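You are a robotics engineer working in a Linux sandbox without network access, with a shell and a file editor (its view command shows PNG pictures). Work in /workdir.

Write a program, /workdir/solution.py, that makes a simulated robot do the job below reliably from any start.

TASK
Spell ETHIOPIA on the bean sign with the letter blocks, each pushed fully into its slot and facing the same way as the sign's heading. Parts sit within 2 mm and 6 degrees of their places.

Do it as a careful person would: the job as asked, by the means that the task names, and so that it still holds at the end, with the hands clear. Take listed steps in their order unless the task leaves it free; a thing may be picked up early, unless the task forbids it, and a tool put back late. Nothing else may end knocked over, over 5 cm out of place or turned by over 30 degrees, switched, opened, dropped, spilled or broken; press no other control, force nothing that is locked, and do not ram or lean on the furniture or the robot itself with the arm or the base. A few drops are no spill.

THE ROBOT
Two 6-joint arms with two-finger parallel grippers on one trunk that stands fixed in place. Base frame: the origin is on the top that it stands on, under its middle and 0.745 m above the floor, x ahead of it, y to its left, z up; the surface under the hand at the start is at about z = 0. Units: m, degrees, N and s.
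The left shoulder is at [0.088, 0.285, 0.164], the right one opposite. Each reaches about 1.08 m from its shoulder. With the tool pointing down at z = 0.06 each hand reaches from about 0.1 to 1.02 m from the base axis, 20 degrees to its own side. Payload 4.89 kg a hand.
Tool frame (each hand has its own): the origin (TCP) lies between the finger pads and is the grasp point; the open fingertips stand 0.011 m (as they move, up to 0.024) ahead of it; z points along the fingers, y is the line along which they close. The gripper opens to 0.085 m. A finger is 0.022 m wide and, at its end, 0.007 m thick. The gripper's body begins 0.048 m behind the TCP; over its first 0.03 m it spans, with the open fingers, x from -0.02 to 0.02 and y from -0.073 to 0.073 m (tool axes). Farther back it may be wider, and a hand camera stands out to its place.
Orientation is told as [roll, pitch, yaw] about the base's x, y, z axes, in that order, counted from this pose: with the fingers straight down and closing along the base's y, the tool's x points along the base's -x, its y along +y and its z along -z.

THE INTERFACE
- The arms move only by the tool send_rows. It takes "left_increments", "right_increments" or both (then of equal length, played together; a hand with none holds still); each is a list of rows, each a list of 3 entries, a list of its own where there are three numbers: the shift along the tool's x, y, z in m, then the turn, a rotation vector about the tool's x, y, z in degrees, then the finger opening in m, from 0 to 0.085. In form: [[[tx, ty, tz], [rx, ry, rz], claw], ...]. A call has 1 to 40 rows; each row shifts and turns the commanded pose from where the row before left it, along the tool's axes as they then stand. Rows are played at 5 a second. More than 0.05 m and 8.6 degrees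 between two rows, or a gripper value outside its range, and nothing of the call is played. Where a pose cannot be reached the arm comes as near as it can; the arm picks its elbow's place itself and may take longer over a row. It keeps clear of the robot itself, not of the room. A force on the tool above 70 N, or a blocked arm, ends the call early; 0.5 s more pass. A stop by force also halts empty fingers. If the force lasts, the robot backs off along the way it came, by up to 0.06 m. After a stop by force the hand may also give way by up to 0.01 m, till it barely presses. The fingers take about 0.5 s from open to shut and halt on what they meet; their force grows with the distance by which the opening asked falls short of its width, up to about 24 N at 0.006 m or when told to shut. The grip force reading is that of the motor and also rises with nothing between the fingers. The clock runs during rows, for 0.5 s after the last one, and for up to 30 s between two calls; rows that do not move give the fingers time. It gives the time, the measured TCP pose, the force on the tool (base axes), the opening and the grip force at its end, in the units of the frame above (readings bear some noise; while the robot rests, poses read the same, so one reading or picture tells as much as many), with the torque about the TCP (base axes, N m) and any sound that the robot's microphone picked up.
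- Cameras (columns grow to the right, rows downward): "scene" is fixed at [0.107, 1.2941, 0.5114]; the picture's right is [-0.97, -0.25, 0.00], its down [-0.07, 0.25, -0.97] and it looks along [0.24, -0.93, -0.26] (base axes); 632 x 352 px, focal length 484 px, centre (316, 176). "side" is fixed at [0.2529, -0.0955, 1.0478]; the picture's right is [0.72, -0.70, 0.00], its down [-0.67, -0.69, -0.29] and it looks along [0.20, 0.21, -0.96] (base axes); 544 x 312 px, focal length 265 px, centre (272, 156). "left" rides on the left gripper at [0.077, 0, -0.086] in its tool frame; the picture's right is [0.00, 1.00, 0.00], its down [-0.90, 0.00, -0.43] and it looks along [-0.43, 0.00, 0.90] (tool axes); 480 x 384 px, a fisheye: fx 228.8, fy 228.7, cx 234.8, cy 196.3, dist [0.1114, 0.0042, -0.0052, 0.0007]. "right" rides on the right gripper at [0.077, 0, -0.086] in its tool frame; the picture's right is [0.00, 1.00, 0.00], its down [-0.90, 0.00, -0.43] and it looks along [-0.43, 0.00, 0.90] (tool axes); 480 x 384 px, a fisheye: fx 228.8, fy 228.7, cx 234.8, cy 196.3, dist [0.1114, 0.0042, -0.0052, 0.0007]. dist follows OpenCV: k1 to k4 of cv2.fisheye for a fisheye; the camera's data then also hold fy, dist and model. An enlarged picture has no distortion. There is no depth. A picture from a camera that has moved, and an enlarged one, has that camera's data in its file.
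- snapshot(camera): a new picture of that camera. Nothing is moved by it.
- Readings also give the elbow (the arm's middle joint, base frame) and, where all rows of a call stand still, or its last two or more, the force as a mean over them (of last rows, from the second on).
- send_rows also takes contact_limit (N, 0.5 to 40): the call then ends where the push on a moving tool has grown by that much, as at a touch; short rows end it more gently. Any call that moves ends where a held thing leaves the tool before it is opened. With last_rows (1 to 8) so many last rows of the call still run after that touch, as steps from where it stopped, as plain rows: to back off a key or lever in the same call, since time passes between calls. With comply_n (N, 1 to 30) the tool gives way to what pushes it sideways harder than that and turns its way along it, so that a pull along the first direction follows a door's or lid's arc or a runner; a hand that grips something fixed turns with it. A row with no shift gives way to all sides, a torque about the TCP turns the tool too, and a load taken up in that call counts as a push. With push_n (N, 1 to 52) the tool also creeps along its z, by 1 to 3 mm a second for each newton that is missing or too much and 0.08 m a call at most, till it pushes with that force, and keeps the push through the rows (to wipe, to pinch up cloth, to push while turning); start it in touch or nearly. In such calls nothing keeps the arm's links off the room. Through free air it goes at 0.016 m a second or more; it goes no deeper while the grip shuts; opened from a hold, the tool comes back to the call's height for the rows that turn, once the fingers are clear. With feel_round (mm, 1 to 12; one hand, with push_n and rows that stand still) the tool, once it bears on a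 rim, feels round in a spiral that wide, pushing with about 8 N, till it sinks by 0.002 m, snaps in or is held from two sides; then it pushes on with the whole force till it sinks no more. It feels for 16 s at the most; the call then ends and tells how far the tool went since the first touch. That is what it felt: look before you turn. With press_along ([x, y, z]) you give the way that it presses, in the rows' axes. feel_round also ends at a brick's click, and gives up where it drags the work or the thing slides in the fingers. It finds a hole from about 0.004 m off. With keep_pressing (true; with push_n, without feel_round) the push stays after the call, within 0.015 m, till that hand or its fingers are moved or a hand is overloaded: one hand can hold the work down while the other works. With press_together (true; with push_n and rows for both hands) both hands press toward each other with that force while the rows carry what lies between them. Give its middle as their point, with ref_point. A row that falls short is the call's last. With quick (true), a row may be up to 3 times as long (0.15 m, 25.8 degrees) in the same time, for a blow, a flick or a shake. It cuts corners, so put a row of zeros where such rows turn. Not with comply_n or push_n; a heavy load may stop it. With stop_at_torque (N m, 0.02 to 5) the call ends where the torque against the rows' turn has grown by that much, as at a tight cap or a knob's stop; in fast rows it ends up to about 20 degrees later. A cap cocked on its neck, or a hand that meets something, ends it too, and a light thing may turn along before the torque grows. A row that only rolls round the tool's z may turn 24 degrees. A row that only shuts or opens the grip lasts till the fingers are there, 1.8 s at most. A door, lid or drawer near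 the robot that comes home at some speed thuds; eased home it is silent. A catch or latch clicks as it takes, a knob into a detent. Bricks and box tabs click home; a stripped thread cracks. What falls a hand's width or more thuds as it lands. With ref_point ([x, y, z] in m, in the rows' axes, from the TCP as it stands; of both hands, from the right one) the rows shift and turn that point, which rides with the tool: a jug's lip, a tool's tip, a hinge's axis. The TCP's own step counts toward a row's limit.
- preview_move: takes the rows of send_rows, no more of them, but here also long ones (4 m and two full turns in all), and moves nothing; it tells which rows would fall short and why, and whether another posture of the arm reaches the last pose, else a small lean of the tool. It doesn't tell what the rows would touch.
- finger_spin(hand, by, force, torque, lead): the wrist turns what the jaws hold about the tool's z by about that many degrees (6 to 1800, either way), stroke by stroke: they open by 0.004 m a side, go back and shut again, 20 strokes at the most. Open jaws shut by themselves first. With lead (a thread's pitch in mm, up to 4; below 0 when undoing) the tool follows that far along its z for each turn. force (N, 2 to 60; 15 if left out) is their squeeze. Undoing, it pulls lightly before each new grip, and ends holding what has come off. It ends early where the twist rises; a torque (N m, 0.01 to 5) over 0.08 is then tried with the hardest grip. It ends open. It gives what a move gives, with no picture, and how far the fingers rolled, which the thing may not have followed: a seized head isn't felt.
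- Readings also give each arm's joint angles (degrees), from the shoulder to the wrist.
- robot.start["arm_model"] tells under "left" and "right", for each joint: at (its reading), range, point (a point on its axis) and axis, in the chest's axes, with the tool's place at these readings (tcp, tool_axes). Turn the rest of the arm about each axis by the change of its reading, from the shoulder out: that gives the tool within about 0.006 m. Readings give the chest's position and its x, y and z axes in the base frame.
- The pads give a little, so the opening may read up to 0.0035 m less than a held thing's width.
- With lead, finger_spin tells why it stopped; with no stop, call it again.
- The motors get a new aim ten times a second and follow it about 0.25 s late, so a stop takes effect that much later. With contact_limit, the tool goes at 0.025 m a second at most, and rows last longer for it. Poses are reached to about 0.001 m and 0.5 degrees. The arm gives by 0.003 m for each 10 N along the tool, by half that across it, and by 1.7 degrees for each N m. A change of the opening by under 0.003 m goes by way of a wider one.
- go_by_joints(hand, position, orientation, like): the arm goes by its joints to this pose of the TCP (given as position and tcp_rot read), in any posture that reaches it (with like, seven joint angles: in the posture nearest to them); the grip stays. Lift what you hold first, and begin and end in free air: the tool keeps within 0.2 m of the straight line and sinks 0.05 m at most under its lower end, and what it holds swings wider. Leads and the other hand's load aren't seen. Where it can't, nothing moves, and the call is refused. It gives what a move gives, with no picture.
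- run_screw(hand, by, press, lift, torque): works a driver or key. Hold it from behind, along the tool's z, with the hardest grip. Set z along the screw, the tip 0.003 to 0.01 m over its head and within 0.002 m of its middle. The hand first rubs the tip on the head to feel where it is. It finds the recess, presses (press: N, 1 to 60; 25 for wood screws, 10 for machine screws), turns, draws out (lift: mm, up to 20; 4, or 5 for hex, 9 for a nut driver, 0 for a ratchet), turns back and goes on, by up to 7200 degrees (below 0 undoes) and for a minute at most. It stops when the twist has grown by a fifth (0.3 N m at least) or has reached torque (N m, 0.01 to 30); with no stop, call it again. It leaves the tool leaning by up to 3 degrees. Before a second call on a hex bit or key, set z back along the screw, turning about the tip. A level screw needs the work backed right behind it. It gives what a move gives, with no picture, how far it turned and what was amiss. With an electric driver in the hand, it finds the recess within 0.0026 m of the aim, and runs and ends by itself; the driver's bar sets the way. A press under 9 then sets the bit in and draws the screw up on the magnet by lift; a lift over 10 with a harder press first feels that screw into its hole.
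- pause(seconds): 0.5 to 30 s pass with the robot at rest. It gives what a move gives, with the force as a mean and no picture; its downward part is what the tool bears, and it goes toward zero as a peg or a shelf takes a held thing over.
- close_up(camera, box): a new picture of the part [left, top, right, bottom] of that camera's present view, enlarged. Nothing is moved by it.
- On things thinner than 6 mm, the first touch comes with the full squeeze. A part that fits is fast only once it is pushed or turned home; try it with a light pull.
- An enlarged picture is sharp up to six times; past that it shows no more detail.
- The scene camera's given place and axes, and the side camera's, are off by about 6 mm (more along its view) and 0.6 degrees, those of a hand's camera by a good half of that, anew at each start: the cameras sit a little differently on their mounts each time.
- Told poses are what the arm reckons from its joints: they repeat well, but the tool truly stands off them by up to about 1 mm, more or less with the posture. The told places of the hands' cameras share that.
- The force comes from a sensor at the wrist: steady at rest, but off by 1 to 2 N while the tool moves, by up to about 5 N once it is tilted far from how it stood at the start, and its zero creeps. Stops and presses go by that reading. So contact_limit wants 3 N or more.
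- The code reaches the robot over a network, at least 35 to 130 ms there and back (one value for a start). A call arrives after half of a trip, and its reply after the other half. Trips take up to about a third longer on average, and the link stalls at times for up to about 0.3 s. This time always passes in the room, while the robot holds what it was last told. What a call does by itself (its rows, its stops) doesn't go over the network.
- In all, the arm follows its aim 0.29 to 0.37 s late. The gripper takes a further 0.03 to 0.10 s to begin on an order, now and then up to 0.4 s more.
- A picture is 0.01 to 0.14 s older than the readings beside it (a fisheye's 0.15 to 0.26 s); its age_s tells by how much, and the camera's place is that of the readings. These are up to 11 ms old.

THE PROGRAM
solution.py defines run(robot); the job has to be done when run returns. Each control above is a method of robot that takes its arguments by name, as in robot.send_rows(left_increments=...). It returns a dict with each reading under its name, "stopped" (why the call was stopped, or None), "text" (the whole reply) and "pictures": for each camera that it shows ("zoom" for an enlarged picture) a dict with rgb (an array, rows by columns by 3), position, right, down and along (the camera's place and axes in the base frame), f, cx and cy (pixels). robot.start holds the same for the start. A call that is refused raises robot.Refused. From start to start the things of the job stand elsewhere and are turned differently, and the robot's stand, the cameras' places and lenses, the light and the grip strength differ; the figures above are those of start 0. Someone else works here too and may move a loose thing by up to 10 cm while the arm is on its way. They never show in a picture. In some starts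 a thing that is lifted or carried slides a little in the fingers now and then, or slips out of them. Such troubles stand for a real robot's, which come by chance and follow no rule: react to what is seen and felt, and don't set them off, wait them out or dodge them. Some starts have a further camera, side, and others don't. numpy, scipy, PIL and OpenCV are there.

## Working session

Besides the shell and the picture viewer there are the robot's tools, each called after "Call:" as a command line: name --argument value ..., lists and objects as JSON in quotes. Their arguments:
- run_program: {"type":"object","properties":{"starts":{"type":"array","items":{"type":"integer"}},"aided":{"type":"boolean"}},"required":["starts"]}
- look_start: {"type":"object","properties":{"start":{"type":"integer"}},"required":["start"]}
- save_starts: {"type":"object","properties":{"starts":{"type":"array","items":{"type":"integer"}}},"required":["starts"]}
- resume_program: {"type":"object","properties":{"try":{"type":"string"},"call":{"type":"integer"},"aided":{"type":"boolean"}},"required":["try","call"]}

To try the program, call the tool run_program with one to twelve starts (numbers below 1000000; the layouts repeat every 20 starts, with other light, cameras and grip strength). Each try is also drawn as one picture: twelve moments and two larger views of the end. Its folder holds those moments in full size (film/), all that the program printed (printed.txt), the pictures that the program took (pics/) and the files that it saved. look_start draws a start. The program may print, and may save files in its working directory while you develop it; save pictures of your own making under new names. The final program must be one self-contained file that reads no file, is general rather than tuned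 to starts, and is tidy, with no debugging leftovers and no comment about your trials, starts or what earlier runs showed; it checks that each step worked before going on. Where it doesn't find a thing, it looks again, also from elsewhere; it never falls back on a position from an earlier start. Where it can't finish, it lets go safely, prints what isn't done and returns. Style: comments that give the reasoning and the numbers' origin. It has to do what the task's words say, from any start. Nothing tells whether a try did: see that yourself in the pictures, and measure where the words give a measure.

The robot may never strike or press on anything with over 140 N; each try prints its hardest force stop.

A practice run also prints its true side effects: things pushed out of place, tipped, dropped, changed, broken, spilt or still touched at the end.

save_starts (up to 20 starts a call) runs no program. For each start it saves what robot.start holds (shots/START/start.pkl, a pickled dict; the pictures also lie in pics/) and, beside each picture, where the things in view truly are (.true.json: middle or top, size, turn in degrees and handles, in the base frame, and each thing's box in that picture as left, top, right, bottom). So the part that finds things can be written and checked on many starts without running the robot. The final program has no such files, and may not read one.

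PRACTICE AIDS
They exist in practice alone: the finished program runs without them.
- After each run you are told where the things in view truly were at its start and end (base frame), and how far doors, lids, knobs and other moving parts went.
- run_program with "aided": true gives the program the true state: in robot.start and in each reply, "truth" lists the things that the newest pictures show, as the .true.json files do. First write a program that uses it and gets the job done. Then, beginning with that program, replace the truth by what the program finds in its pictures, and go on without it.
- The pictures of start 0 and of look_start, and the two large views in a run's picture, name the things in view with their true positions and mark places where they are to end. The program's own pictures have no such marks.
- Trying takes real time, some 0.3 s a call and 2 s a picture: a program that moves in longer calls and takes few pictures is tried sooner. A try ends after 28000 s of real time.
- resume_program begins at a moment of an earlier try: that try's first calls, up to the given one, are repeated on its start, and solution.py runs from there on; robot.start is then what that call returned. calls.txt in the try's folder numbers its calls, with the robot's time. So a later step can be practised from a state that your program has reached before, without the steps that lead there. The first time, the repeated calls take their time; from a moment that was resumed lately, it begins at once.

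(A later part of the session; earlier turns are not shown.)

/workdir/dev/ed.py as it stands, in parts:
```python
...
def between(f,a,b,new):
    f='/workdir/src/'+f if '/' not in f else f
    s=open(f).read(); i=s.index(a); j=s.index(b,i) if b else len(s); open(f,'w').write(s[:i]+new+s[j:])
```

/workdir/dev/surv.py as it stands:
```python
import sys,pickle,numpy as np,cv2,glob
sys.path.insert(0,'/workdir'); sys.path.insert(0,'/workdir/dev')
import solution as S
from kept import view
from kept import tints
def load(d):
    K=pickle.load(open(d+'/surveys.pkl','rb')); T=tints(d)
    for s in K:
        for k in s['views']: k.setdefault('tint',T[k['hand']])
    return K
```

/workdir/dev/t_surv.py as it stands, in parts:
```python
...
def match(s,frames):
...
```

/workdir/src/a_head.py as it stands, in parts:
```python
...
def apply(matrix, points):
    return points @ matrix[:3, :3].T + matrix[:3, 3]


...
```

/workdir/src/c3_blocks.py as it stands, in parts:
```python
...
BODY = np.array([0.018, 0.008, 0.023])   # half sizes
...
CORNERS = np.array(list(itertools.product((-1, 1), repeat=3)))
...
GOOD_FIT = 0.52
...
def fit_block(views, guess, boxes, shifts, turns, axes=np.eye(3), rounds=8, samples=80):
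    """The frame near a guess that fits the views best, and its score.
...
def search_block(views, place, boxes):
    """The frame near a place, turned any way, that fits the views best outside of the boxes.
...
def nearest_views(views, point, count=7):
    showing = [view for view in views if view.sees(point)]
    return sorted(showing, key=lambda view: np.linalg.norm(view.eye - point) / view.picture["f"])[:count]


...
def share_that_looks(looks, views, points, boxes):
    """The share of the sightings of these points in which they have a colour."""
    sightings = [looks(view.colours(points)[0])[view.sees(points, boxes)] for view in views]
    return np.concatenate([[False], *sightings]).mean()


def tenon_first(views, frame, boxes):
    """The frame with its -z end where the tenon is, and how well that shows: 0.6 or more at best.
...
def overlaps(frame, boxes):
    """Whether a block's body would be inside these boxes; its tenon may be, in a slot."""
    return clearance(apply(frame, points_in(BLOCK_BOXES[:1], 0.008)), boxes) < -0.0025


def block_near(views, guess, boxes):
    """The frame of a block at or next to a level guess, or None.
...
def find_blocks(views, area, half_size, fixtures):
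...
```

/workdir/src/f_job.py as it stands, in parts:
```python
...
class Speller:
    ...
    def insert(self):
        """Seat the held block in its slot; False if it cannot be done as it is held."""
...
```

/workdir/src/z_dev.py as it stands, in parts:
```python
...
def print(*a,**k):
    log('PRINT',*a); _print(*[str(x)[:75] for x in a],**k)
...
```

```bash
cd /workdir; cat src/b_arms.py src/d_rig.py src/e_grips.py
```

```text
# --------------------------------------------------------------------------
# The arms: kinematics and the room that they take
# --------------------------------------------------------------------------

# Lengths and ranges from robot.start["arm_model"], for the right arm; the left
# one is its mirror image. The ranges are narrowed by a few degrees, and the
# fifth joint is kept 20 degrees from the wrist's singular postures.
ARM_FOOT = np.array([0.06, -0.42, 0.164])
UPPER_ARM, FOREARM, WRIST, HAND = 0.425, 0.392, 0.100, 0.242
SHOULDER_ASIDE, ELBOW_ASIDE, WRIST_ASIDE = 0.138, -0.131, 0.127
JOINT_LOW = np.array([-100, -60, 12, -60, 20, -172])
JOINT_HIGH = np.array([110, 105, 160, 268, 160, 172])
OPEN, SHUT = 0.085, 0.0
MIRROR = {"right": np.array([1, 1, 1]), "left": np.array([1, -1, 1])}

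# The idle arm waits with its fingers 0.6 m up, above the other arm's wrist,
# and with its shoulder turned away from the sign.
PARKED = np.array([20.0, -15.0, 55.0, 40.0, 90.0, 20.0])


def forward(hand, joints):
    """The tool's pose, and the arm's corner points from the foot outward."""
    pan, lift, elbow, bend, tilt, roll = np.radians(joints)
    out = heading(joints[0])
    aside = np.cross(Z, out)

    def leaning(angle):
        return np.sin(angle) * out + np.cos(angle) * Z

    wrist = leaning(lift + elbow - bend + np.pi / 2)
    corners = np.cumsum([ARM_FOOT, SHOULDER_ASIDE * aside, UPPER_ARM * leaning(lift),
                         ELBOW_ASIDE * aside, FOREARM * leaning(lift + elbow),
                         WRIST_ASIDE * aside, WRIST * wrist], axis=0)
    z = np.cos(tilt) * aside - np.sin(tilt) * leaning(lift + elbow - bend)
    x = -np.cos(roll) * wrist - np.sin(roll) * np.cross(z, wrist)
    mirror = MIRROR[hand]
    tool = pose((corners[-1] + HAND * z) * mirror, axes_from(z * mirror, x * mirror))
    return tool, corners * mirror


def inverse(hand, tool):
    """The joints for this pose with the elbow up, or None if out of reach."""
    x, z, position = (tool[:3, column] * MIRROR[hand] for column in (0, 2, 3))
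    reach = position - HAND * z - ARM_FOOT
    offset = (SHOULDER_ASIDE + ELBOW_ASIDE + WRIST_ASIDE) / np.hypot(*reach[:2])
    if offset >= 1:
        return None
    pan = np.arctan2(reach[1], reach[0]) - np.arcsin(offset)
    out = heading(np.degrees(pan))
    pitch = np.arctan2(-z @ out, -z[2])
    wrist = np.cos(pitch) * out - np.sin(pitch) * Z
    far, high = (reach - WRIST * wrist) @ out, (reach - WRIST * wrist)[2]
    cosine = (far ** 2 + high ** 2 - UPPER_ARM ** 2 - FOREARM ** 2) / (2 * UPPER_ARM * FOREARM)
    if abs(cosine) >= 1:
        return None
    elbow = np.arccos(cosine)
    lift = np.arctan2(far, high) - np.arctan2(FOREARM * np.sin(elbow), UPPER_ARM + FOREARM * cosine)
    joints = np.degrees([pan, lift, elbow, lift + elbow - pitch, np.arccos(z @ np.cross(Z, out)),
                         np.arctan2(-x @ np.cross(z, wrist), -x @ wrist)])
    return joints if np.all((JOINT_LOW <= joints) & (joints <= JOINT_HIGH)) else None


def beads(start, end, radius, count):
    """A rod as a string of spheres: rows of x, y, z and radius."""
    return np.column_stack([np.linspace(start, end, count), np.full(count, radius)])


def gap(spheres, others):
    return np.min(cdist(spheres[:, :3], others[:, :3]) - spheres[:, 3:] - others[:, 3])


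# The trunk between the arms (foot, bracket, leaning pole) and the links'
# radii are measured in pictures of the robot.
TRUNK = np.vstack([beads([0, 0, 0], [0, 0, 0.04], 0.06, 2),
                   beads([-0.1, -0.012, 0.09], [0.054, -0.012, 0.09], 0.02, 9),
                   beads([-0.1, 0.012, 0.09], [0.054, 0.012, 0.09], 0.02, 9),
                   beads([-0.02, 0, 0.12], [-0.2, 0, 1.0], 0.03, 24)])


@functools.cache
def hand_spheres(opening):
    """In tool axes: the gripper's body, its knuckles, the camera and the fingers.

    Shut fingers hold a block, which any grip keeps inside of one more sphere."""
    spheres = [beads([0, 0, -0.27], [0, 0, -0.085], 0.044, 6), beads([0, -0.045, -0.06], [0, 0.045, -0.06], 0.03, 4),
               beads([0.05, 0, -0.11], [0.085, 0, -0.1], 0.032, 2)]
    aside = 0.03 if opening == SHUT else opening / 2
    spheres.append(beads([0, -aside, -0.005], [0, aside, -0.005], 0.025, 4))
    return np.vstack(spheres + [[0, 0, 0.028, 0.038]] * (opening == SHUT))


def arm_spheres(hand, joints, opening=OPEN):
    """The spheres of the arm's inner part, forearm, wrist and hand."""
    tool, (foot, shoulder, upper, elbow, wrist1, wrist2, wrist3) = forward(hand, joints)
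    inner = np.vstack([beads(foot * [1, 1, 0], foot, 0.07, 4),
                       beads(foot, shoulder + 0.12 * (shoulder - foot), 0.063, 4),
                       beads(shoulder, upper, 0.054, 10),
                       beads(upper + 0.12 * (upper - elbow), elbow, 0.06, 4)])
    wrist = np.vstack([beads(wrist1 + 0.15 * (wrist1 - wrist2), wrist2, 0.044, 4),
                       beads(wrist2, wrist3, 0.046, 3)])
    own = hand_spheres(opening)
    return inner, beads(elbow, wrist1, 0.044, 10), wrist, np.column_stack([apply(tool, own[:, :3]), own[:, 3]])


# --------------------------------------------------------------------------
# Driving the robot
# --------------------------------------------------------------------------

ROW_SHIFT, ROW_TURN, CALL_ROWS = 0.048, 8.4, 40   # just inside send_rows' limits
ROOM_MARGIN = 0.015                               # kept between an arm and all else
TALLEST = 0.103                                   # the top of a seated letter
TRAVEL_HEIGHT = 0.195                             # a carried block clears that by 28 mm
NEAREST_SIDE_WALL = ARM_FOOT[1] - 0.11            # it just leaves room for the parked arm


def steps_between(start, goal, step):
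    """Poses on the straight line after start, up to goal, that each fit into a row."""
    shift, turn = goal[:3, 3] - start[:3, 3], turn_between(start, goal)
    count = int(max(np.linalg.norm(shift) / step, np.linalg.norm(turn) / ROW_TURN)) + 1
    return [shifted(start @ rotation(turn, part), part * shift) for part in np.arange(1, count + 1) / count]


def even_steps(hand, start, goal):
    """The fewest even steps of the joints that each fit into a row."""
    count = 1
    while True:
        path = np.linspace(start, goal, count + 1)
        poses = [forward(hand, joints)[0] for joints in path]
        excess = np.max([apart(a, b) / [ROW_SHIFT - 0.002, ROW_TURN - 0.4] for a, b in itertools.pairwise(poses)])
        if excess <= 1:
            return list(path[1:])
        count = max(count + 1, int(count * excess))


def raised(tool):
    return shifted(tool, Z * max(0, TRAVEL_HEIGHT - tool[2, 3]))


def backed(tool, distance):
    return tool @ pose(-distance * Z)


class Rig:
    """The robot: its readings, its pictures, and moves that are checked for room.

    Each move starts from the measured pose, and so makes up for the play of
    about 1 mm that the move before it has left."""

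    def __init__(self, robot):
        self.robot, self.state = robot, robot.start
        self.opening = {hand: OPEN for hand in HANDS}
        self.mount = {hand: np.eye(4) for hand in HANDS}
        self.tint = {hand: tint_of(robot.start["pictures"][hand]["rgb"]) for hand in HANDS}
        # These views only serve to work out where a camera would show a point.
        self.lens = {hand: self.view(hand, robot.start["pictures"][hand]) for hand in HANDS}
        # The walls ahead (an x) and on the right (a y). Until the sign tells
        # where they are, they are taken to be as near as they can be.
        hands = np.vstack([arm_spheres(hand, self.joints(hand))[3] for hand in HANDS])
        self.wall, self.side_wall = np.max(hands[:, 0] + hands[:, 3]) + ROOM_MARGIN, NEAREST_SIDE_WALL

    def tool(self, hand):
        turn = Rotation.from_euler("xyz", self.state[hand + "_tcp_rot"], degrees=True)
        return pose(self.state[hand + "_position"], turn.as_matrix() @ np.diag([-1.0, 1.0, -1.0]))

    def joints(self, hand):
        return np.delete(self.state[hand + "_joint angles"], 2)   # the third is a dummy

    def width(self, hand):
        return self.state[hand + "_gripper_width"]

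    def gripper_boxes(self, hand):
        return placed(self.tool(hand), finger_boxes(self.width(hand)) + WRIST_BOXES)

    def call(self, control, **arguments):
        try:
            return getattr(self.robot, control)(**arguments)
        except self.robot.Refused as refusal:
            raise Setback(f"the robot refused {control}: {refusal}") from None

    # ---- pictures

    def view(self, hand, picture, other_hand=()):
        return View(hand, picture, self.tool(hand), self.width(hand), self.mount[hand], self.tint[hand], other_hand)

    def as_for_lens(self, hand, tool, points):
        """Points that lie to the lens view as these lie to the hand at this pose."""
        return apply(self.lens[hand].tool @ np.linalg.inv(tool), points)

    def look(self, hand, close_at=None):
        """A picture from this hand's camera: all of it, or a block's surroundings enlarged."""
        if close_at is None:
            picture = self.call("snapshot", camera=hand)["pictures"][hand]
        else:
            lens, point = self.lens[hand], self.as_for_lens(hand, self.tool(hand), close_at)
            # 50 mm all round, but enlarged six times at most: more shows no more.
            half = round(np.clip(0.05 * lens.picture["f"] / np.linalg.norm(point - lens.eye), 40, 120))
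            middle = np.clip(lens.project(point), half, np.array(lens.shade.shape[1::-1]) - half).astype(int)
            corners = [*(middle - half).tolist(), *(middle + half).tolist()]
            picture = self.call("close_up", camera=hand, box=corners)["pictures"]["zoom"]
        return self.view(hand, picture, self.gripper_boxes(OTHER[hand]))

    # ---- room

    def room(self, hand, joints, other_joints=PARKED, hands_meet=False, floor=-np.inf, opening=None):
        """The arm's least gap to the walls, the trunk, itself and the other arm.

        The hand must keep above the floor given, the rest above all blocks.
        Empty fingers count as wide open, unless an opening is given."""
        if joints is None:
            return -np.inf
        widest = {each: OPEN * (self.opening[each] != SHUT) for each in HANDS}
        inner, forearm, wrist, tool = arm_spheres(hand, joints, opening or widest[hand])
        other = arm_spheres(OTHER[hand], other_joints, widest[OTHER[hand]])
        arm = np.vstack([forearm, wrist])
        whole = np.vstack([inner, arm, tool])
        return min(self.wall - np.max(whole[:, 0] + whole[:, 3]), np.min(whole[:, 1] - whole[:, 3]) - self.side_wall,
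                   np.min(arm[:, 2] - arm[:, 3]) - TALLEST, np.min(tool[:, 2] - tool[:, 3]) - floor,
                   gap(whole, np.vstack([TRUNK, *other[:3]])),
                   gap(np.vstack([inner, arm]) if hands_meet else whole, other[3]),
                   gap(np.vstack([wrist, tool]), inner),
                   gap(tool[6:], forearm))   # the first six are the gripper's body, next to the wrist

    def hands_meet(self):
        return gap(*(arm_spheres(hand, self.joints(hand))[3] for hand in HANDS)) < ROOM_MARGIN

    def reaches(self, hand, tool, **conditions):
        """Whether the arm can safely take this pose, coming down from travel height."""
        return all(self.room(hand, inverse(hand, each), **conditions) > ROOM_MARGIN for each in (tool, raised(tool)))

    def route(self, hand, tool):
        """Poses that lead through free air to this one, or None.

        The straight line comes first, turning as evenly moving joints would, so
        that the arm keeps its posture. Then come the arcs of even joints, if
        need be by way of postures drawn in toward the shoulder, or of any."""
        start, goal, other = self.joints(hand), inverse(hand, tool), self.joints(OTHER[hand])
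        if goal is None:
            return None
        # An arm that stands in a tight place may leave it, but not get closer.
        needed = min(ROOM_MARGIN, self.room(hand, start, other, floor=TALLEST) - 0.001)
        even, middle, drawn_in = even_steps(hand, start, goal), (start + goal) / 2, [-5, 105, 100, 90]
        line = np.linspace(self.tool(hand)[:3, 3], tool[:3, 3], len(even) + 1)[1:]
        straight = [inverse(hand, pose(point, forward(hand, joints)[0][:3, :3])) for point, joints in zip(line, even)]
        detours = [[], [np.r_[middle[0], drawn_in, middle[5]]]]
        detours += [[np.r_[start[0], first, start[5]], np.r_[goal[0], second, goal[5]]]
                    for first, second in itertools.product((drawn_in, PARKED[1:5]), repeat=2)]
        strays = np.random.default_rng(0).normal(size=(200, 1, 6)) * np.linspace(8, 30, 200)[:, None, None]
        detours += list(np.clip(middle + strays * [1, 1, 1, 1, 0.3, 1], JOINT_LOW, JOINT_HIGH))
        arcs = ([joints for a, b in itertools.pairwise([start, *detour, goal]) for joints in even_steps(hand, a, b)]
                for detour in detours)
        for path in itertools.chain([straight], arcs):
            if (all(self.room(hand, joints, other, floor=TALLEST) > needed for joints in path)
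                    and np.abs(np.diff([start, *path], axis=0)).max() < 30):   # no joint may flip round
                return [forward(hand, joints)[0] for joints in path]
        return None

    # ---- moves

    def play(self, hand, waypoints, step=ROW_SHIFT, rest=0, **options):
        """Lead the tool through these poses and rest; returns why it stopped early, or None."""
        poses = [self.tool(hand)]
        for waypoint in waypoints:
            poses += steps_between(poses[-1], waypoint, step)
        rows = [[(np.linalg.inv(a) @ b)[:3, 3].tolist(), turn_between(a, b).tolist(), self.opening[hand]]
                for a, b in itertools.pairwise(poses + poses[-1:] * rest)]
        for first in range(0, len(rows), CALL_ROWS):
            self.state = self.call("send_rows", **{hand + "_increments": rows[first:first + CALL_ROWS]}, **options)
            if self.state["stopped"]:
                return self.state["stopped"]
        return None

    def move(self, hand, *waypoints, step=0.03):
        """Go through free air, and rest for a row so that a picture is sharp."""
        stopped = self.play(hand, waypoints, step, rest=1)
        missed = apart(self.tool(hand), waypoints[-1])[0]
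        if stopped or missed > 0.012:
            raise Setback(stopped or f"the {hand} hand fell short by {missed * 1000:.0f} mm")

    def touch(self, hand, tool, newtons):
        """Go slowly toward a pose till the push has grown by so much; returns the way left."""
        self.play(hand, [tool], 0.004, contact_limit=newtons)
        return apart(self.tool(hand), tool)[0]

    def press_down(self, hand, newtons, **options):
        """Creep straight down till the push is that strong, and keep it for a second."""
        self.play(hand, [], rest=5, push_n=newtons, press_along=(-self.tool(hand)[2, :3]).tolist(), **options)

    def fingers(self, hand, opening):
        self.opening[hand] = opening
        self.play(hand, [], rest=1)   # such a row lasts till the fingers are there

    def rise(self, hand):
        if self.tool(hand)[2, 3] < TRAVEL_HEIGHT - 0.003:
            self.move(hand, raised(self.tool(hand)))

    def travel(self, hand, tool, opening=None):
        """Go up, across and down to a pose; the fingers move only once they are up."""
        self.rise(hand)
        route = self.route(hand, raised(tool))
        if route is None:
            raise Setback(f"there is no free way for the {hand} arm")
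        if opening is not None:
            self.opening[hand] = opening
        self.move(hand, *route[:-1], raised(tool), tool, step=ROW_SHIFT)

    def parked(self, hand):
        return np.abs(self.joints(hand) - PARKED).max() < 3

    def park(self, hand):
        if not self.parked(hand):
            self.travel(hand, forward(hand, PARKED)[0], OPEN)

    def alone(self, hand, tool, opening=None):
        """Travel, with the other arm out of the way first."""
        self.park(OTHER[hand])
        self.travel(hand, tool, opening)


# --------------------------------------------------------------------------
# The ways to grip a block
# --------------------------------------------------------------------------

# Plans are compared by a cost. Going straight to the slot costs nothing; these
# are the costs of the other ways to get there.
PASSED_ON, SET_DOWN = 3, 6
STEEPEST = 50   # leaning further, the gripper's body comes down to the table

# The tool's pose in the block's frame, the width between the pads, the cost of
# the shortest way to the slot that the grip allows, and the whole cost.
Grip = collections.namedtuple("Grip", "tool width way cost")


def lean(tool):
    return np.degrees(np.arccos(np.clip(-tool[2, 2], -1, 1)))


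def all_grips():
    """Grips across a block's thickness, width or length from all sides, cheapest first."""
    pad = plane_grid(pose(), 0.0105, 0.018, 0.0015).reshape(-1, 3)[:, :2] - [0, 0.01875]   # 22 x 37.5 mm
    grips = []
    for closing, width, middle, face in [(Y, 0.016, 0 * Z, BODY), (X, 0.036, 0 * Z, BODY),
                                         (Z, 0.058, -0.006 * Z, TENON[1])]:
        for angle, aside, depth in itertools.product(range(0, 360, 15), (0, 0.005, -0.005, 0.012, -0.012),
                                                     (0.018, 0.0135, 0.009)):
            z = rotation(closing, angle)[:3, :3] @ (-Z if closing is not Z else Y)
            x = np.cross(closing, z)
            tips = aside * x + (depth - np.abs(z) @ BODY) * z
            on_pad = tips + pad @ [x, z]
            touching = on_pad[(np.abs(on_pad) <= face).all(axis=1)]
            area = len(touching) * 1.5 ** 2   # mm^2: 400 at the most
            if area < 90:
                continue
            # From the top the block goes straight into a slot. From elsewhere
            # it can be passed on if the pads leave its upper half free.
            way = (SET_DOWN if closing is Z else 0 if z[2] < -0.8
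                   else PASSED_ON if z[2] > -0.6 and touching[:, 2].max() < 0.001 else SET_DOWN)
            cost = way + 3 * max(0, 1 - area / 400) + abs((angle + 45) % 90 - 45) / 30 + 0.5 * (closing is not Y)
            position = middle + tips - tip_ahead(width) * z
            grips += [Grip(pose(position, axes_from(z, side * x)), width, way, cost) for side in (1, -1)]
    return sorted(grips, key=lambda grip: grip.cost)


GRIPS = all_grips()
TOP_GRIPS = [grip for grip in GRIPS if grip.tool[2, 2] < -0.99 and grip.width < 0.02]
RELEASE = 0.012   # the fingers open by this much to let go


def room_to_grip(tool, width, blocks, fixtures):
    """The best opening with which to come down, and the room that it leaves a finger.

    Room is what is less: the gap to the block inside, or to other things
    outside. Fixtures cannot be knocked over, so they count as 2.5 mm further."""
    best = (-np.inf, None)
    for inside in (0.007, 0.005, 0.0035, 0.0025):
        if inside > best[0]:
            opening = round(width + 2 * inside, 4)
            # The tips swing forward as they shut.
            points = apply(backed(tool, tip_ahead(opening) - tip_ahead(width)), gripper_points(opening))
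            hard = clearance(points, fixtures)
            room = min(inside, clearance(points, blocks), hard + 0.0025) if hard > 0.001 else -np.inf
            best = max(best, (room, opening), key=lambda option: option[0])
    return best[::-1]


def between_pads(in_hand, width):
    """A measured pose of a held block, made to agree with the pads that hold it."""
    closing = np.argmax(np.abs(in_hand[1, :3]))
    y = np.eye(3)[closing] * np.sign(in_hand[1, closing])
    z = in_hand[2, :3] - y * (y @ in_hand[2, :3])
    tool = np.linalg.inv(in_hand)
    tool[:3, :3] = axes_from(z, np.cross(y, z))
    tool[closing, 3] = BODY[closing] - width / 2   # off the middle only if the tenon is between them
    return np.linalg.inv(tool)
```

```bash
cd /workdir; cat src/c2_sign.py src/c4_letters.py src/c5_held.py src/z_dev.py src/z_drop.py dev/build.sh
```

```text
# --------------------------------------------------------------------------
# Finding the sign, and calibrating the hand cameras on its slots
# --------------------------------------------------------------------------

# The sign's frame: origin in the middle of its top, x in the reading
# direction, y away from the reader, z up. Sizes are measured in close-ups.
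SIGN_TOP = 0.057
SLOT_PITCH = 0.043
SLOT_HALF = np.array([0.0125, 0.0045])
SLOT_RIM = -0.001      # the dark opening begins under a chamfer

# What stands fixed, in the frame of a sign that is read from the robot's side:
# the sign, the rack behind it, the board under both, and the table. The sizes
# and the distances of the room's walls are measured in pictures.
FIXTURES = [box([-0.185, -0.036, -SIGN_TOP], [0.185, 0.035, 0]),
            box([-0.278, 0.112, -SIGN_TOP], [0.278, 0.148, 0.028 - SIGN_TOP]),
            box([-0.29, -0.065, -SIGN_TOP], [0.29, 0.185, 0.012 - SIGN_TOP]),
            box([-1, -1, -1], [1, 1, -SIGN_TOP])]
WALL_BEHIND_SIGN, WALL_RIGHT_OF_SIGN = 0.46, 0.66


def slot_frame(sign, slot):
    return sign @ pose([(slot - (len(WORD) - 1) / 2) * SLOT_PITCH, 0, 0])


def find_sign(view):
    """The sign's frame to a few millimetres from one view, or None.

    The sign is the place where eight dark spots at the slots' pitch lie in a
    row on reddish wood. It is taken to be read from the robot's side."""
    step = 0.002
    grid = plane_grid(pose([view.eye[0], view.eye[1], SIGN_TOP]), 0.45, 0.45, step)
    colours, free = view.colours(grid)
    red = cv2.GaussianBlur(colours[..., 0], (0, 0), 1)
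    darker = cv2.morphologyEx(red, cv2.MORPH_BLACKHAT, np.ones((9, 9), np.uint8))
    wood = cv2.blur((colours[..., 0] - colours[..., 1] > 0.12) * np.float32(free), (15, 15))
    spots = np.minimum(darker, 0.5) * wood
    best = (0, None)
    for angle in range(-180, 0):
        along = heading(angle)[:2] * SLOT_PITCH / step
        score = 0
        for place in np.arange(-3.5, 4, 0.5):   # the slots count for it, the webs between against
            shift = np.float32([[1, 0, -place * along[0]], [0, 1, -place * along[1]]])
            score = score + cv2.warpAffine(spots, shift, spots.shape[::-1]) * (1 if place % 1 else -1)
        score = cv2.GaussianBlur(score, (0, 0), 1.5)
        if score.max() > best[0]:
            best = (score.max(), pose(grid.reshape(-1, 3)[score.argmax()], axes_from(Z, heading(angle))))
    return best[1] if best[0] > 0.6 else None


def find_slot(view, slot, search):
    """Where the view shows the middle of the slot expected at this frame, or None.

    The opening is the rectangle whose four sides all step from dark to light."""
    step, reach = 0.00025, 4
    half = np.round(SLOT_HALF / step).astype(int)
    grid = plane_grid(slot @ pose([0, 0, SLOT_RIM]), *(SLOT_HALF + search + 2 * reach * step), step)
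    colours, free = view.colours(grid)
    sight = view.eye - slot[:3, 3]
    if not free.all() or sight[2] < np.hypot(*sight[:2]):   # flatter than 45 degrees, the rim hides it
        return None
    red = cv2.GaussianBlur(colours[..., 0], (0, 0), 1.2)
    ends = cv2.blur(np.gradient(red, axis=1), (1, 2 * half[1] - 7))
    sides = cv2.blur(np.gradient(red, axis=0), (2 * half[0] - 7, 1))
    steps = np.array([np.roll(ends, -half[0], 1), -np.roll(ends, half[0], 1),
                      np.roll(sides, -half[1], 0), -np.roll(sides, half[1], 0)])
    inside = np.s_[half[1] + 2 * reach:-half[1] - 2 * reach, half[0] + 2 * reach:-half[0] - 2 * reach]
    score = np.sqrt(np.maximum(steps, 0)).mean(axis=0)[inside]
    row, column = np.unravel_index(score.argmax(), score.shape)
    if steps[:, *inside][:, row, column].min() < 0.012:
        return None
    weights = np.maximum(score - 0.9 * score.max(), 0)
    return np.tensordot(weights, grid[inside], 2) / weights.sum()


def calibrate(views, sign, mounts_too):
    """Fit the sign's frame, and the cameras' mounts if asked, to the slots in the views.

    A mount is off by some 4 mm and 0.4 degrees, which views at different yaws
    tell apart from the sign's own place. The mounts are set in the views.
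    Returns the frame, and how many of each hand's sightings agree with it."""
    def unpack(numbers):
        for hand, mount in zip(HANDS, numbers[3:].reshape(-1, 6)):
            for view in views:
                if view.hand == hand:
                    view.mount = pose(mount[:3], Rotation.from_rotvec(mount[3:]).as_matrix())
        return sign @ pose([*numbers[:2], 0]) @ rotation(Z, np.degrees(numbers[2]))

    def slot_errors(numbers):   # in units of the 0.3 pixels that are to be expected
        frame = unpack(numbers)
        return np.array([(view.project(apply(slot_frame(frame, slot), SLOT_RIM * Z)) - pixel) / 0.3
                         for view, slot, pixel in sightings]).reshape(-1, 2)

    expected = np.r_[0.005, 0.005, 0.005, np.tile(np.repeat([0.004, 0.007], 3), 2 * mounts_too)]
    numbers = np.zeros(len(expected))
    for search in (0.016, 0.003):
        frame, sightings = unpack(numbers), []
        for view, slot in itertools.product(views, range(len(WORD))):
            middle = find_slot(view, slot_frame(frame, slot), search)
            if middle is not None:
                sightings.append((view, slot, view.project(middle)))
        numbers = least_squares(lambda trial: np.r_[trial / expected, slot_errors(trial).ravel()],
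                                numbers, loss="soft_l1", x_scale=0.004).x
    agree = np.abs(slot_errors(numbers)).max(axis=1) < 3
    return unpack(numbers), collections.Counter(view.hand for (view, _, _), good in zip(sightings, agree) if good)


def heading_is_in_front(views, sign):
    """Whether the heading is on the side of the sign that the frame takes for its front.

    The heading is a black strip with white letters; the other side is bare wood."""
    back = plane_grid(sign @ pose([0, 0.035, -0.018], axes_from(Y, X)), 0.12, 0.008, 0.004)
    wood = [is_brown(colours[free]).mean() for view in views if (view.eye - sign[:3, 3]) @ sign[:3, 1] > 0.15
            for colours, free in [view.colours(back)] if free.mean() > 0.3]
    return not wood or np.mean(wood) > 0.3


# --------------------------------------------------------------------------
# Reading the letters
# --------------------------------------------------------------------------

def arc(middle, half_width, half_height, first, last):
    angles = np.radians(np.linspace(first, last, 20))
    return [(middle[0] + half_width * np.cos(angle), middle[1] + half_height * np.sin(angle)) for angle in angles]


# The strokes' centre lines in mm from the middle of the face, traced from
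# close-ups. C, K, L and N are the spare blocks, which must not pass for others.
STROKES = {
    "A": [[(-10, -11), (0, 11), (10, -11)], [(-6, -4.5), (6, -4.5)]],
    "C": [arc((1, 0), 9.5, 11, 35, 325)],
    "E": [[(7.5, 10.5), (-6.5, 10.5), (-6.5, -10.5), (7.5, -10.5)], [(-6.5, 0), (6.5, 0)]],
    "H": [[(-8, 11), (-8, -11)], [(8, 11), (8, -11)], [(-8, 0.5), (8, 0.5)]],
    "I": [[(0, 11), (0, -11)]],
    "K": [[(-8, 11), (-8, -11)], [(7, 11), (-8, -3)], [(-2, 2), (9, -11)]],
    "L": [[(-6, 11), (-6, -10.5), (7.5, -10.5)]],
    "N": [[(-8, -11), (-8, 11), (8, -11), (8, 11)]],
    "O": [arc((0, 0), 9.7, 11, 0, 360)],
    "P": [[(-7, -11), (-7, 10.5), *arc((1.5, 4.2), 6.3, 6.3, 90, -90), (-7, -2)]],
    "T": [[(-8.5, 10.5), (8.5, 10.5)], [(0, 10.5), (0, -11)]],
}
BLANK = " "


@functools.cache
def glyph(letter):
    """The letter at two pixels a mm, rows running upward; strokes are 4.6 mm wide."""
    canvas = np.zeros((69 * 4, 57 * 4), np.uint8)
    lines = [np.int32(np.array(stroke) * 8 + [57 * 2, 69 * 2]) for stroke in STROKES[letter]]
    cv2.polylines(canvas, lines, False, 255, 37)
    return cv2.resize(np.float32(canvas), (57, 69), interpolation=cv2.INTER_AREA)


def face_of(frame):
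    """The frame of a block's -y face: x to the reader's right, y up, z toward him."""
    return frame @ pose([0, -BODY[1], 0], axes_from(-Y, X))


def read_face(views, frame, boxes):
    """The letter on a block's -y face, BLANK, or None if the views leave a doubt."""
    face = face_of(frame)
    grid = plane_grid(face, 0.016, 0.019, 0.0005)   # 2 mm more all round than a glyph
    matches, inks, weights = [], [], []
    for view in views:
        if (view.eye - face[:3, 3]) @ face[:3, 2] <= 0 or not view.sees(grid[8:-8:6, 5:-5:6], boxes).all():
            continue
        pixels = view.project(grid)
        stretch = np.linalg.inv(pixels[[38, 39], [33, 32]] - pixels[38, 32])   # grid steps for each pixel
        blur = 1.3 * view.blur * np.linalg.norm(stretch, axis=0)
        if blur.max() > 6:   # 3 mm: the bars of an E would merge
            continue
        light = view.at(view.shade, pixels).mean(axis=-1)
        # Ink is what is dark and under 10 mm wide, so shading does not count.
        ink = 1 - np.exp(-cv2.morphologyEx(light, cv2.MORPH_BLACKHAT, np.ones((21, 21), np.uint8)))
        matches.append([cv2.matchTemplate(ink, cv2.GaussianBlur(glyph(letter), (0, 0), blur[0], sigmaY=blur[1]),
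                                          cv2.TM_CCOEFF_NORMED).max() for letter in STROKES])
        inks.append(np.percentile(ink[12:-12, 8:-8], 93))   # even an I covers more than the darkest 7 %
        weights.append(1 / (blur.max() ** 2 + 2))
    if not matches:
        return None
    misfits, ink = 1 - np.average(matches, axis=0, weights=weights), np.average(inks, weights=weights)
    best, second = np.sort(misfits)[:2]
    read_face.last = (list(STROKES)[misfits.argmin()], best, second, ink, sum(weights))  #DEV
    if ink < 0.12:
        return BLANK
    return list(STROKES)[misfits.argmin()] if ink > 0.2 and best < min(0.2, 0.6 * second) else None


def read_block(block, views, boxes):
    """Note what the views tell of a block, and turn its letter to the -y side."""
    for frame in (block.frame, block.frame @ rotation(Z, 180)):
        reading = read_face(views, frame, boxes)
        if reading == BLANK:
            block.frame, block.blank = frame @ rotation(Z, 180), True
        elif reading:
            block.frame, block.letter = frame, reading
            return


# --------------------------------------------------------------------------
# Measuring a block between the fingers
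# --------------------------------------------------------------------------

def between_fingers(view, eye, angles):
    """Along a fan of rays: how well each lies on an edge (0 to 1), and its log colour.

    The rays lie in the tool's x-z plane, midway between the pads; their angles
    are in radians from the tool's z toward its -x."""
    middles = eye * [1, 0, 1] + 0.13 * np.column_stack([-np.sin(angles), 0 * angles, np.cos(angles)])
    strip = middles[:, None] + np.linspace(-0.0025, 0.0025, 12)[:, None] * Y   # narrower than the tenon
    pixels = view.project(apply(view.tool, strip))
    colours = view.at(view.shade, pixels).mean(axis=1)
    steps = np.sqrt(np.mean((np.roll(colours, 4, axis=0) - np.roll(colours, -4, axis=0)) ** 2, axis=1))
    shown = ndimage.binary_erosion(view.shows(pixels).all(axis=1), iterations=9)
    peaks = shown & (steps == ndimage.maximum_filter1d(steps, 9))
    nearness = np.exp(-0.5 * ((angles[:, None] - angles[peaks]) / 0.0035) ** 2)   # 0.45 mm at the block
    return np.max(nearness * steps[peaks] / (steps[peaks] + 0.08), axis=1, initial=0), colours


def fit_held(view, in_hand):
    """How a block lies in the hand, by that hand's camera; None if it is not made out.

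    It can only slide along the pads and turn between them, so its edges that
    run from pad to pad tell all. Many poses are drawn as they are likely to
    come about, and weighed by how well edges and colours then match. Points of
    the tool's x-z plane are complex numbers here."""
    angles, eye = np.arange(-0.2, 1.5, 0.001), apply(np.linalg.inv(view.tool), view.eye)
    on_edge, colours = between_fingers(view, eye, angles)
    in_plane = np.abs(in_hand[1, :3]) < 0.5
    parts = placed(in_hand, BLOCK_BOXES[:1 + in_plane[2]])   # end to end, the tenon is off the plane

    def in_sight(part, shares):
        points = apply(part[0], np.unique(shares * in_plane, axis=0) * (part[1] - BEVEL))
        return points[~hidden(eye, points, [(frame, half - 2 * BEVEL) for frame, half in parts])] @ [1, 0, 1j]

    # Half of the poses are off only by what the grip was. The others have slid
    # too: by up to 15 mm, roughly as gravity pulls, and with some turn.
    random, count = np.random.default_rng(0), 80000
    slid = np.arange(count) % 2
    turns = np.radians(np.where(slid, 3 * random.standard_t(3, count), random.normal(0, 0.8, count)))
    downward = np.angle(-view.tool[2, :3] @ [1, 0, 1j]) + random.normal(0, 0.3, count)
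    shifts = (np.where(slid, 0.0015, 0.0007) * (random.normal(size=(count, 2)) @ [1, 1j])
              + slid * random.uniform(0, 0.015, count) * np.exp(1j * downward))
    middle = in_hand[:3, 3] @ [1, 0, 1j]

    def rays_to(points):
        moved = middle + shifts[:, None] + (points - middle) * np.exp(1j * turns)[:, None]
        return np.angle((moved - eye @ [1, 0, 1j]) / 1j)

    edges = rays_to(np.concatenate([in_sight(part, CORNERS) for part in parts]))
    found = np.interp(edges, angles, on_edge)
    faces = np.vstack([CORNERS * np.roll([1, 0.6, 0.6], axis) for axis in np.flatnonzero(in_plane)])
    coloured = np.hstack([np.interp(rays_to(in_sight(part, faces)), angles, looks(colours))
                          for part, looks in zip(parts, (is_pale, is_brown))]).mean(axis=1)
    weights = np.prod(0.1 + found, axis=1) ** 2 * np.exp(8 * coloured) * np.where(slid, 0.3, 1)
    weights *= (np.abs(edges - edges[weights.argmax()]) < 0.012).all(axis=1)   # no mean over rival poses
    shift, turn, found, coloured = (np.average(values, 0, weights) for values in (shifts, turns, found, coloured))
    fit_held.last = found, coloured  #DEV
    if np.sort(found)[-2] < 0.25 or coloured < 0.75:
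        return None
    return shifted(rotation(Y, -np.degrees(turn)) @ pose(axes=in_hand[:3, :3]), in_hand[:3, 3] + [shift.real, 0, shift.imag])




# ---------------- development harness (not in the final program)
import pickle, time, traceback
_LOG=[]; _R=[None]
def _fmt(a):
    if isinstance(a,(list,tuple,np.ndarray)): return '['+' '.join(_fmt(x) for x in a)+']'
    if isinstance(a,(float,np.floating)): return f'{a:.4f}' if 0<abs(a)<0.05 else f'{a:.2f}'
    return str(a)
def log(*a):
    r=_R[0]; _LOG.append(f"{r.t if r else 0:6.1f} #{len(r.calls) if r else 0} "+' '.join(_fmt(x) for x in a))
_KEPT=[]; _CAP=[5,1000]
class _Abort(Exception): pass
def keep(tag,view,guess,frame,score,extra):
    r=_R[0]; pic={k:v for k,v in view.picture.items() if k!='rgb'}
    _KEPT.append(dict(tag=tag,call=len(r.calls),hand=view.hand,pic=pic,png=cv2.imencode('.png',view.picture['rgb'])[1],tool=view.tool,mount=view.mount,tint=view.tint,
        fingers=view.fingers,blockers=view.blockers,guess=guess,frame=frame,score=score,extra=extra,truth=r.calls[-1][2].get('truth')))
_SURV=[]
def keep_survey(sp,views):
    r=_R[0]; truth={}
    for n,k,x in r.calls[::-1]:
        if n=='snapshot' and len(truth)<len(views): truth[len(truth)]=x.get('truth') or []
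    _SURV.append(dict(call=len(r.calls),stand=sp.stand,truth=list({(t['name'],tuple(t['centre'])):t for l in truth.values() for t in l}.values()),
        views=[dict(hand=v.hand,pic={k:x for k,x in v.picture.items() if k!='rgb'},png=cv2.imencode('.png',v.picture['rgb'])[1],tool=v.tool,mount=v.mount,tint=v.tint,fingers=v.fingers,blockers=v.blockers) for v in views]))
class _Recorder:
    def __init__(s,robot): s.r=robot; s.start=robot.start; s.Refused=robot.Refused; s.calls=[]; s.t=0; s.truth=None
    def __getattr__(s,name):
        def f(**k):
            if s.t>_CAP[1] or sum('Looking again' in l for l in _LOG)>=_CAP[0]: raise _Abort()
            r=getattr(s.r,name)(**k); s.t=r.get('t',s.t)
            s.calls.append((name,k,{**r,'pictures':{c:{a:b for a,b in p.items() if a!='rgb'} for c,p in r.get('pictures',{}).items()}}))
            if r.get('stopped') and 'contact_limit' not in k and 'push_n' not in k: log('STOPPED',r['stopped'])
            for l in r.get('text','').split('\n'):
                if 'heard' in l or 'leant' in l: log('SOUND',l[:100]); 'leant' in l and _print(l)
            return r
        return f
_run=run; _print=print
def print(*a,**k):
    log('PRINT',*a); _print(*[str(x)[:75] for x in a],**k)
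def run(robot):
    r=_R[0]=_Recorder(robot); t0=time.time()
    try: _run(r)
    except _Abort: _print('DEV CAP')
    except Exception: _print(traceback.format_exc()[-700:])
    _print('real',round(time.time()-t0),'cpu',round(time.process_time()))
    open('dev.txt','w').write('\n'.join(_LOG)+'\n'); pickle.dump(r.calls,open('calls.pkl','wb')); pickle.dump(_KEPT,open('kept.pkl','wb')); pickle.dump(_SURV,open('surveys.pkl','wb'))


def _run(robot):
    """Practice only: scatter blocks, to collect pictures of fallen ones."""
    _CAP[0]=99; _CAP[1]=1100
    sp=Speller(robot); rig=sp.rig; rnd=np.random.default_rng(int(abs(robot.start['left_position'][0])*1e4))
    sp.survey()
    for _ in range(3):
        try: sp.move_one_block()
        except Setback as e: log('setback',str(e)); sp.let_go()
    for rounds in range(7):
        spots=[]
        for _ in range(3):
            try:
                wanted=[b for b in sp.loose_blocks() if np.linalg.norm(b.middle[2]-0.051)>0.002]
                for b in wanted: b.letter=b.letter or 'E'
                plan=sp.plan(wanted,sp.blocks)
                if plan is None: break
                sp.pick(plan); hand=plan.hand; sp.blocks.remove(plan.block)
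                for _ in range(50):
                    behind=rnd.choice([0.0,0.03,0.045,0.105,0.12,0.145,0.155,0.185,0.19])+rnd.normal(0,0.005)
                    p=apply(sp.stand,np.array([rnd.uniform(-0.2,0.2),behind,0])); p[2]=0.195
                    t=shifted(rotation(heading(rnd.uniform(0,360)),rnd.uniform(0,30))@pointing_down(0*Z,rnd.uniform(-150,150)),p)
                    if rig.reaches(hand,t) and rig.route(hand,t): break
                rig.alone(hand,t)
                if rnd.random()<0.6: rig.touch(hand,shifted(t,-Z*rnd.uniform(0.06,0.11)),3)
                rig.fingers(hand,rig.width(hand)+0.02); sp.held=None; rig.rise(hand)
            except Setback as e:
                log('setback',str(e)); sp.held=None; sp.let_go()
        sp.let_go(); sp.survey()
#!/bin/bash
# usage: build.sh [extra parts]   (development build)
cd /workdir; cat src/a_head.py src/b_arms.py src/c*.py src/d_rig.py src/e_grips.py src/f_job.py src/z_dev.py "$@" > solution.py
```

```bash
cd /workdir; dev/build.sh; cat > /tmp/g.py <<'EOF'
import sys; sys.path.insert(0,'/workdir/dev')
from surv import *
from t_surv import match
L=pickle.load(open('/tmp/found.pkl','rb'))
np.set_printoptions(precision=2,suppress=True,linewidth=200)
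for (d,i),(fr,t,notes) in L.items():
    s=load(d)[i]
    m,b,g=match(s,fr)
    if m or b or g: print(d,i,m,b,g)
    for gh in g:
        for guess,f,last in notes:
            if f is not None and np.linalg.norm(S.apply(np.linalg.inv(s['stand']),f[:3,3])+[0,0,S.SIGN_TOP]-gh)<0.002:
                print('   ghost',gh,'axes z row',f[2,:3],'guess z',round(guess[2,3],3),guess[2,:3],np.array(last).round(2).tolist())
EOF
python /tmp/g.py
```

```text
runs/012_start14 3 [] ['t(0.119,0.161,0.029) tilt 90 vs 90 err 2'] [[0.218, 0.027, 0.036], [0.154, 0.08, 0.036]]
   ghost [0.218, 0.027, 0.036] axes z row [0. 1. 0.] guess z 0.036 [0. 1. 0.] [[0.62, 0.82, 0.21, 0.69, 1.0], [0.73, 0.94, 0.61, 0.82, 0.0], [0.64, 0.82, 0.29, 0.69, 0.0]]
   ghost [0.154, 0.08, 0.036] axes z row [0. 1. 0.] guess z 0.036 [0. 1. 0.] [[0.61, 0.79, 0.31, 0.69, 1.0], [0.79, 0.96, 0.72, 0.89, 0.0], [0.64, 0.81, 0.27, 0.68, 0.0]]
runs/012_start14 5 ['i(-0.021,0.001,0.074) tilt 0'] ['t(0.119,0.161,0.029) tilt 90 vs 90 err 2'] []
runs/012_start14 7 ['i(-0.021,0.001,0.074) tilt 0'] [] []
runs/012_start16 3 [] [] [[0.016, 0.08, 0.036]]
   ghost [0.016, 0.08, 0.036] axes z row [0. 1. 0.] guess z 0.036 [0. 1. 0.] [[0.7, 0.89, 0.42, 0.8, 1.0], [0.77, 0.96, 0.68, 0.87, 0.0], [0.76, 0.91, 0.6, 0.85, 0.0]]
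runs/012_start16 5 [] [] [[0.018, 0.08, 0.036]]
   ghost [0.018, 0.08, 0.036] axes z row [0. 1. 0.] guess z 0.036 [0. 1. 0.] [[0.7, 0.95, 0.39, 0.79, 1.0], [0.77, 0.94, 0.66, 0.86, 0.0], [0.76, 0.93, 0.65, 0.86, 0.0]]
runs/012_start16 7 [] [] [[0.022, 0.078, 0.036]]
   ghost [0.022, 0.078, 0.036] axes z row [0. 1. 0.] guess z 0.036 [0. 1. 0.] [[0.64, 0.81, 0.26, 0.71, 1.0], [0.77, 0.98, 0.48, 0.84, 0.0], [0.74, 0.93, 0.27, 0.78, 0.0]]
runs/012_start3 5 [] [] [[0.209, 0.038, 0.036]]
   ghost [0.209, 0.038, 0.036] axes z row [ 0. -1. -0.] guess z 0.036 [0. 1. 0.] [[0.56, 0.79, 0.41, 0.66, 1.0], [0.78, 0.94, 0.73, 0.89, 0.0], [0.57, 0.79, 0.48, 0.64, 1.0]]
runs/012_start3 7 [] [] [[0.209, 0.036, 0.036], [0.026, 0.073, 0.036]]
   ghost [0.209, 0.036, 0.036] axes z row [ 0. -1. -0.] guess z 0.036 [0. 1. 0.] [[0.6, 0.82, 0.36, 0.69, 1.0], [0.78, 0.96, 0.74, 0.89, 0.0], [0.63, 0.82, 0.4, 0.69, 1.0]]
   ghost [0.026, 0.073, 0.036] axes z row [0. 1. 0.] guess z 0.036 [0. 1. 0.] [[0.63, 0.91, 0.41, 0.73, 1.0], [0.81, 0.97, 0.76, 0.93, 0.0], [0.67, 0.95, 0.6, 0.76, 0.0]]
runs/012_start6 3 [] ['e(0.232,0.218,0.016) tilt 90 vs 93 err 2'] [[0.214, 0.038, 0.036]]
   ghost [0.214, 0.038, 0.036] axes z row [ 0. -1. -0.] guess z 0.036 [0. 1. 0.] [[0.55, 0.76, 0.24, 0.62, 1.0], [0.78, 0.97, 0.73, 0.89, 0.0], [0.6, 0.7, 0.44, 0.66, 0.0]]
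runs/012_start6 5 [] [] [[0.211, 0.038, 0.036]]
   ghost [0.211, 0.038, 0.036] axes z row [ 0. -1. -0.] guess z 0.036 [0. 1. 0.] [[0.58, 0.75, 0.34, 0.66, 1.0], [0.8, 0.97, 0.74, 0.92, 0.0], [0.62, 0.77, 0.43, 0.69, 0.0]]
runs/012_start6 7 [] [] [[0.211, 0.036, 0.036]]
   ghost [0.211, 0.036, 0.036] axes z row [ 0. -1. -0.] guess z 0.036 [0. 1. 0.] [[0.58, 0.76, 0.35, 0.66, 1.0], [0.79, 0.97, 0.74, 0.9, 0.0], [0.63, 0.77, 0.4, 0.69, 0.0]]
runs/012_start8 3 ['i(-0.159,0.146,0.051) tilt 26'] [] [[0.136, 0.08, 0.036]]
   ghost [0.136, 0.08, 0.036] axes z row [ 0. -1. -0.] guess z 0.036 [0. 1. 0.] [[0.61, 0.86, 0.35, 0.69, 1.0], [0.81, 0.97, 0.73, 0.92, 0.0], [0.63, 0.86, 0.43, 0.7, 0.0]]
runs/012_start8 5 ['i(-0.159,0.145,0.051) tilt 26'] [] [[0.137, 0.08, 0.036], [-0.008, -0.027, 0.092]]
   ghost [0.137, 0.08, 0.036] axes z row [ 0. -1. -0.] guess z 0.036 [0. 1. 0.] [[0.66, 0.89, 0.38, 0.75, 1.0], [0.81, 0.97, 0.71, 0.92, 0.0], [0.69, 0.89, 0.4, 0.75, 0.0]]
   ghost [-0.008, -0.027, 0.092] axes z row [0. 0. 1.] guess z 0.092 [0. 0. 1.] [[0.53, 0.83, 0.0, 0.56, 1.0], [0.55, 0.79, 0.0, 0.55, 1.0], [0.6, 0.95, 0.0, 0.6, 0.0]]
runs/012_start8 7 ['i(-0.159,0.145,0.051) tilt 26'] [] [[0.137, 0.079, 0.036]]
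   ghost [0.137, 0.079, 0.036] axes z row [ 0. -1. -0.] guess z 0.036 [0. 1. 0.] [[0.64, 0.86, 0.38, 0.73, 1.0], [0.81, 0.97, 0.74, 0.92, 0.0], [0.69, 0.86, 0.45, 0.75, 0.0]]
runs/012_start9 3 [] ['p(-0.078,0.095,0.028) tilt 63 vs 68 err 2'] [[-0.125, 0.076, 0.036]]
   ghost [-0.125, 0.076, 0.036] axes z row [ 0. -1. -0.] guess z 0.036 [0. 1. 0.] [[0.67, 0.87, 0.47, 0.77, 1.0], [0.8, 0.97, 0.79, 0.92, 0.0], [0.7, 0.87, 0.51, 0.78, 0.0]]
runs/012_start9 5 [] [] [[-0.124, 0.077, 0.036]]
   ghost [-0.124, 0.077, 0.036] axes z row [ 0. -1. -0.] guess z 0.036 [0. 1. 0.] [[0.65, 0.86, 0.48, 0.76, 1.0], [0.8, 0.97, 0.77, 0.92, 0.0], [0.69, 0.88, 0.51, 0.77, 0.0]]
runs/012_start9 7 [] [] [[-0.124, 0.075, 0.036]]
   ghost [-0.124, 0.075, 0.036] axes z row [ 0. -1. -0.] guess z 0.036 [0. 1. 0.] [[0.63, 0.88, 0.51, 0.74, 1.0], [0.81, 0.97, 0.78, 0.92, 0.0], [0.69, 0.86, 0.54, 0.77, 0.0]]
```

```bash
cd /workdir; cat dev/ed.py; python - <<'EOF'
import sys; sys.path.insert(0,'dev')
from ed import *
between('src/c3_blocks.py','def block_near(','def find_blocks(','''def block_near(views, guess, boxes):
    """The frame of a block at or next to a level guess, or None.

    A fallen block may lean on something, and then only resembles the guess. A
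    free fit gains up to 0.02 on a level one by chance, so it must gain more.
    If the best fit is on a known block, the guess was a mere echo of that."""
    views, fits = nearest_views(views, guess[:3, 3]), []
    for start, shifts, turns, bonus in [(guess, [0.0015, 0.0015, 0], [0, 0, 4], 0.035), (guess, [0.003] * 3, [8] * 3, 0),
                                        (search_block(views, guess[:3, 3], boxes), [0.001] * 3, [3] * 3, 0)]:
        frame, score = fit_block(views, start, boxes, shifts, turns, rounds=10, samples=160)
        pale = share_that_looks(is_pale, views, apply(frame, 0.8 * CORNERS * BODY), boxes)
        frame, tenon = tenon_first(views, frame, boxes)
        if frame is not None and score > GOOD_FIT and pale > 0.75:
            fits.append((score + 0.15 * tenon + bonus, frame))
    block_near.last = [fit[0] for fit in fits]  #DEV
    _, frame = max(fits, key=lambda fit: fit[0], default=(0, None))
    return None if frame is None or overlaps(frame, boxes) else frame


''')
EOF
dev/build.sh; OMP_NUM_THREADS=1 timeout 570 python dev/t_surv.py 'runs/012_*' 0357
```

```text
def sub(f,a,b):
    f='/workdir/src/'+f if '/' not in f else f
    s=open(f).read(); assert s.count(a)==1,(f,s.count(a),a); open(f,'w').write(s.replace(a,b))
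def between(f,a,b,new):
    f='/workdir/src/'+f if '/' not in f else f
    s=open(f).read(); i=s.index(a); j=s.index(b,i) if b else len(s); open(f,'w').write(s[:i]+new+s[j:])
012_start14 0 12 15.5s 13   
012_start14 3 12 20.6s 17  BAD t(0.119,0.161,0.029) tilt 90 vs 90 err 2 
012_start14 5 11 18.4s 15 MISS i(-0.021,0.001,0.074) tilt 0 BAD t(0.119,0.161,0.029) tilt 90 vs 90 err 2 
012_start14 7 11 18.9s 15 MISS i(-0.021,0.001,0.074) tilt 0  
012_start16 0 12 17.3s 16   
012_start16 3 12 19.2s 16   
012_start16 5 12 19.4s 17   
012_start16 7 12 18.2s 15   
/012_start3 0 12 23.1s 20   
/012_start3 3 12 22.4s 21   
/012_start3 5 12 27.9s 24   
/012_start3 7 12 24.3s 21   
/012_start6 0 12 17.9s 14   
/012_start6 3 12 21.8s 17  BAD e(0.232,0.218,0.016) tilt 90 vs 93 err 2 
/012_start6 5 12 18.7s 14   
/012_start6 7 12 22.0s 17   
/012_start8 0 12 20.5s 17   
/012_start8 3 11 19.9s 16 MISS i(-0.159,0.146,0.051) tilt 26  
/012_start8 5 12 24.2s 20 MISS i(-0.159,0.145,0.051) tilt 26  GHOST [-0.008, -0.027, 0.092]
/012_start8 7 11 17.5s 14 MISS i(-0.159,0.145,0.051) tilt 26  
/012_start9 0 12 19.5s 15   
/012_start9 3 12 30.9s 28  BAD p(-0.078,0.095,0.028) tilt 63 vs 68 err 2 
/012_start9 5 12 26.2s 22   
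/012_start9 7 12 19.5s 14   
```

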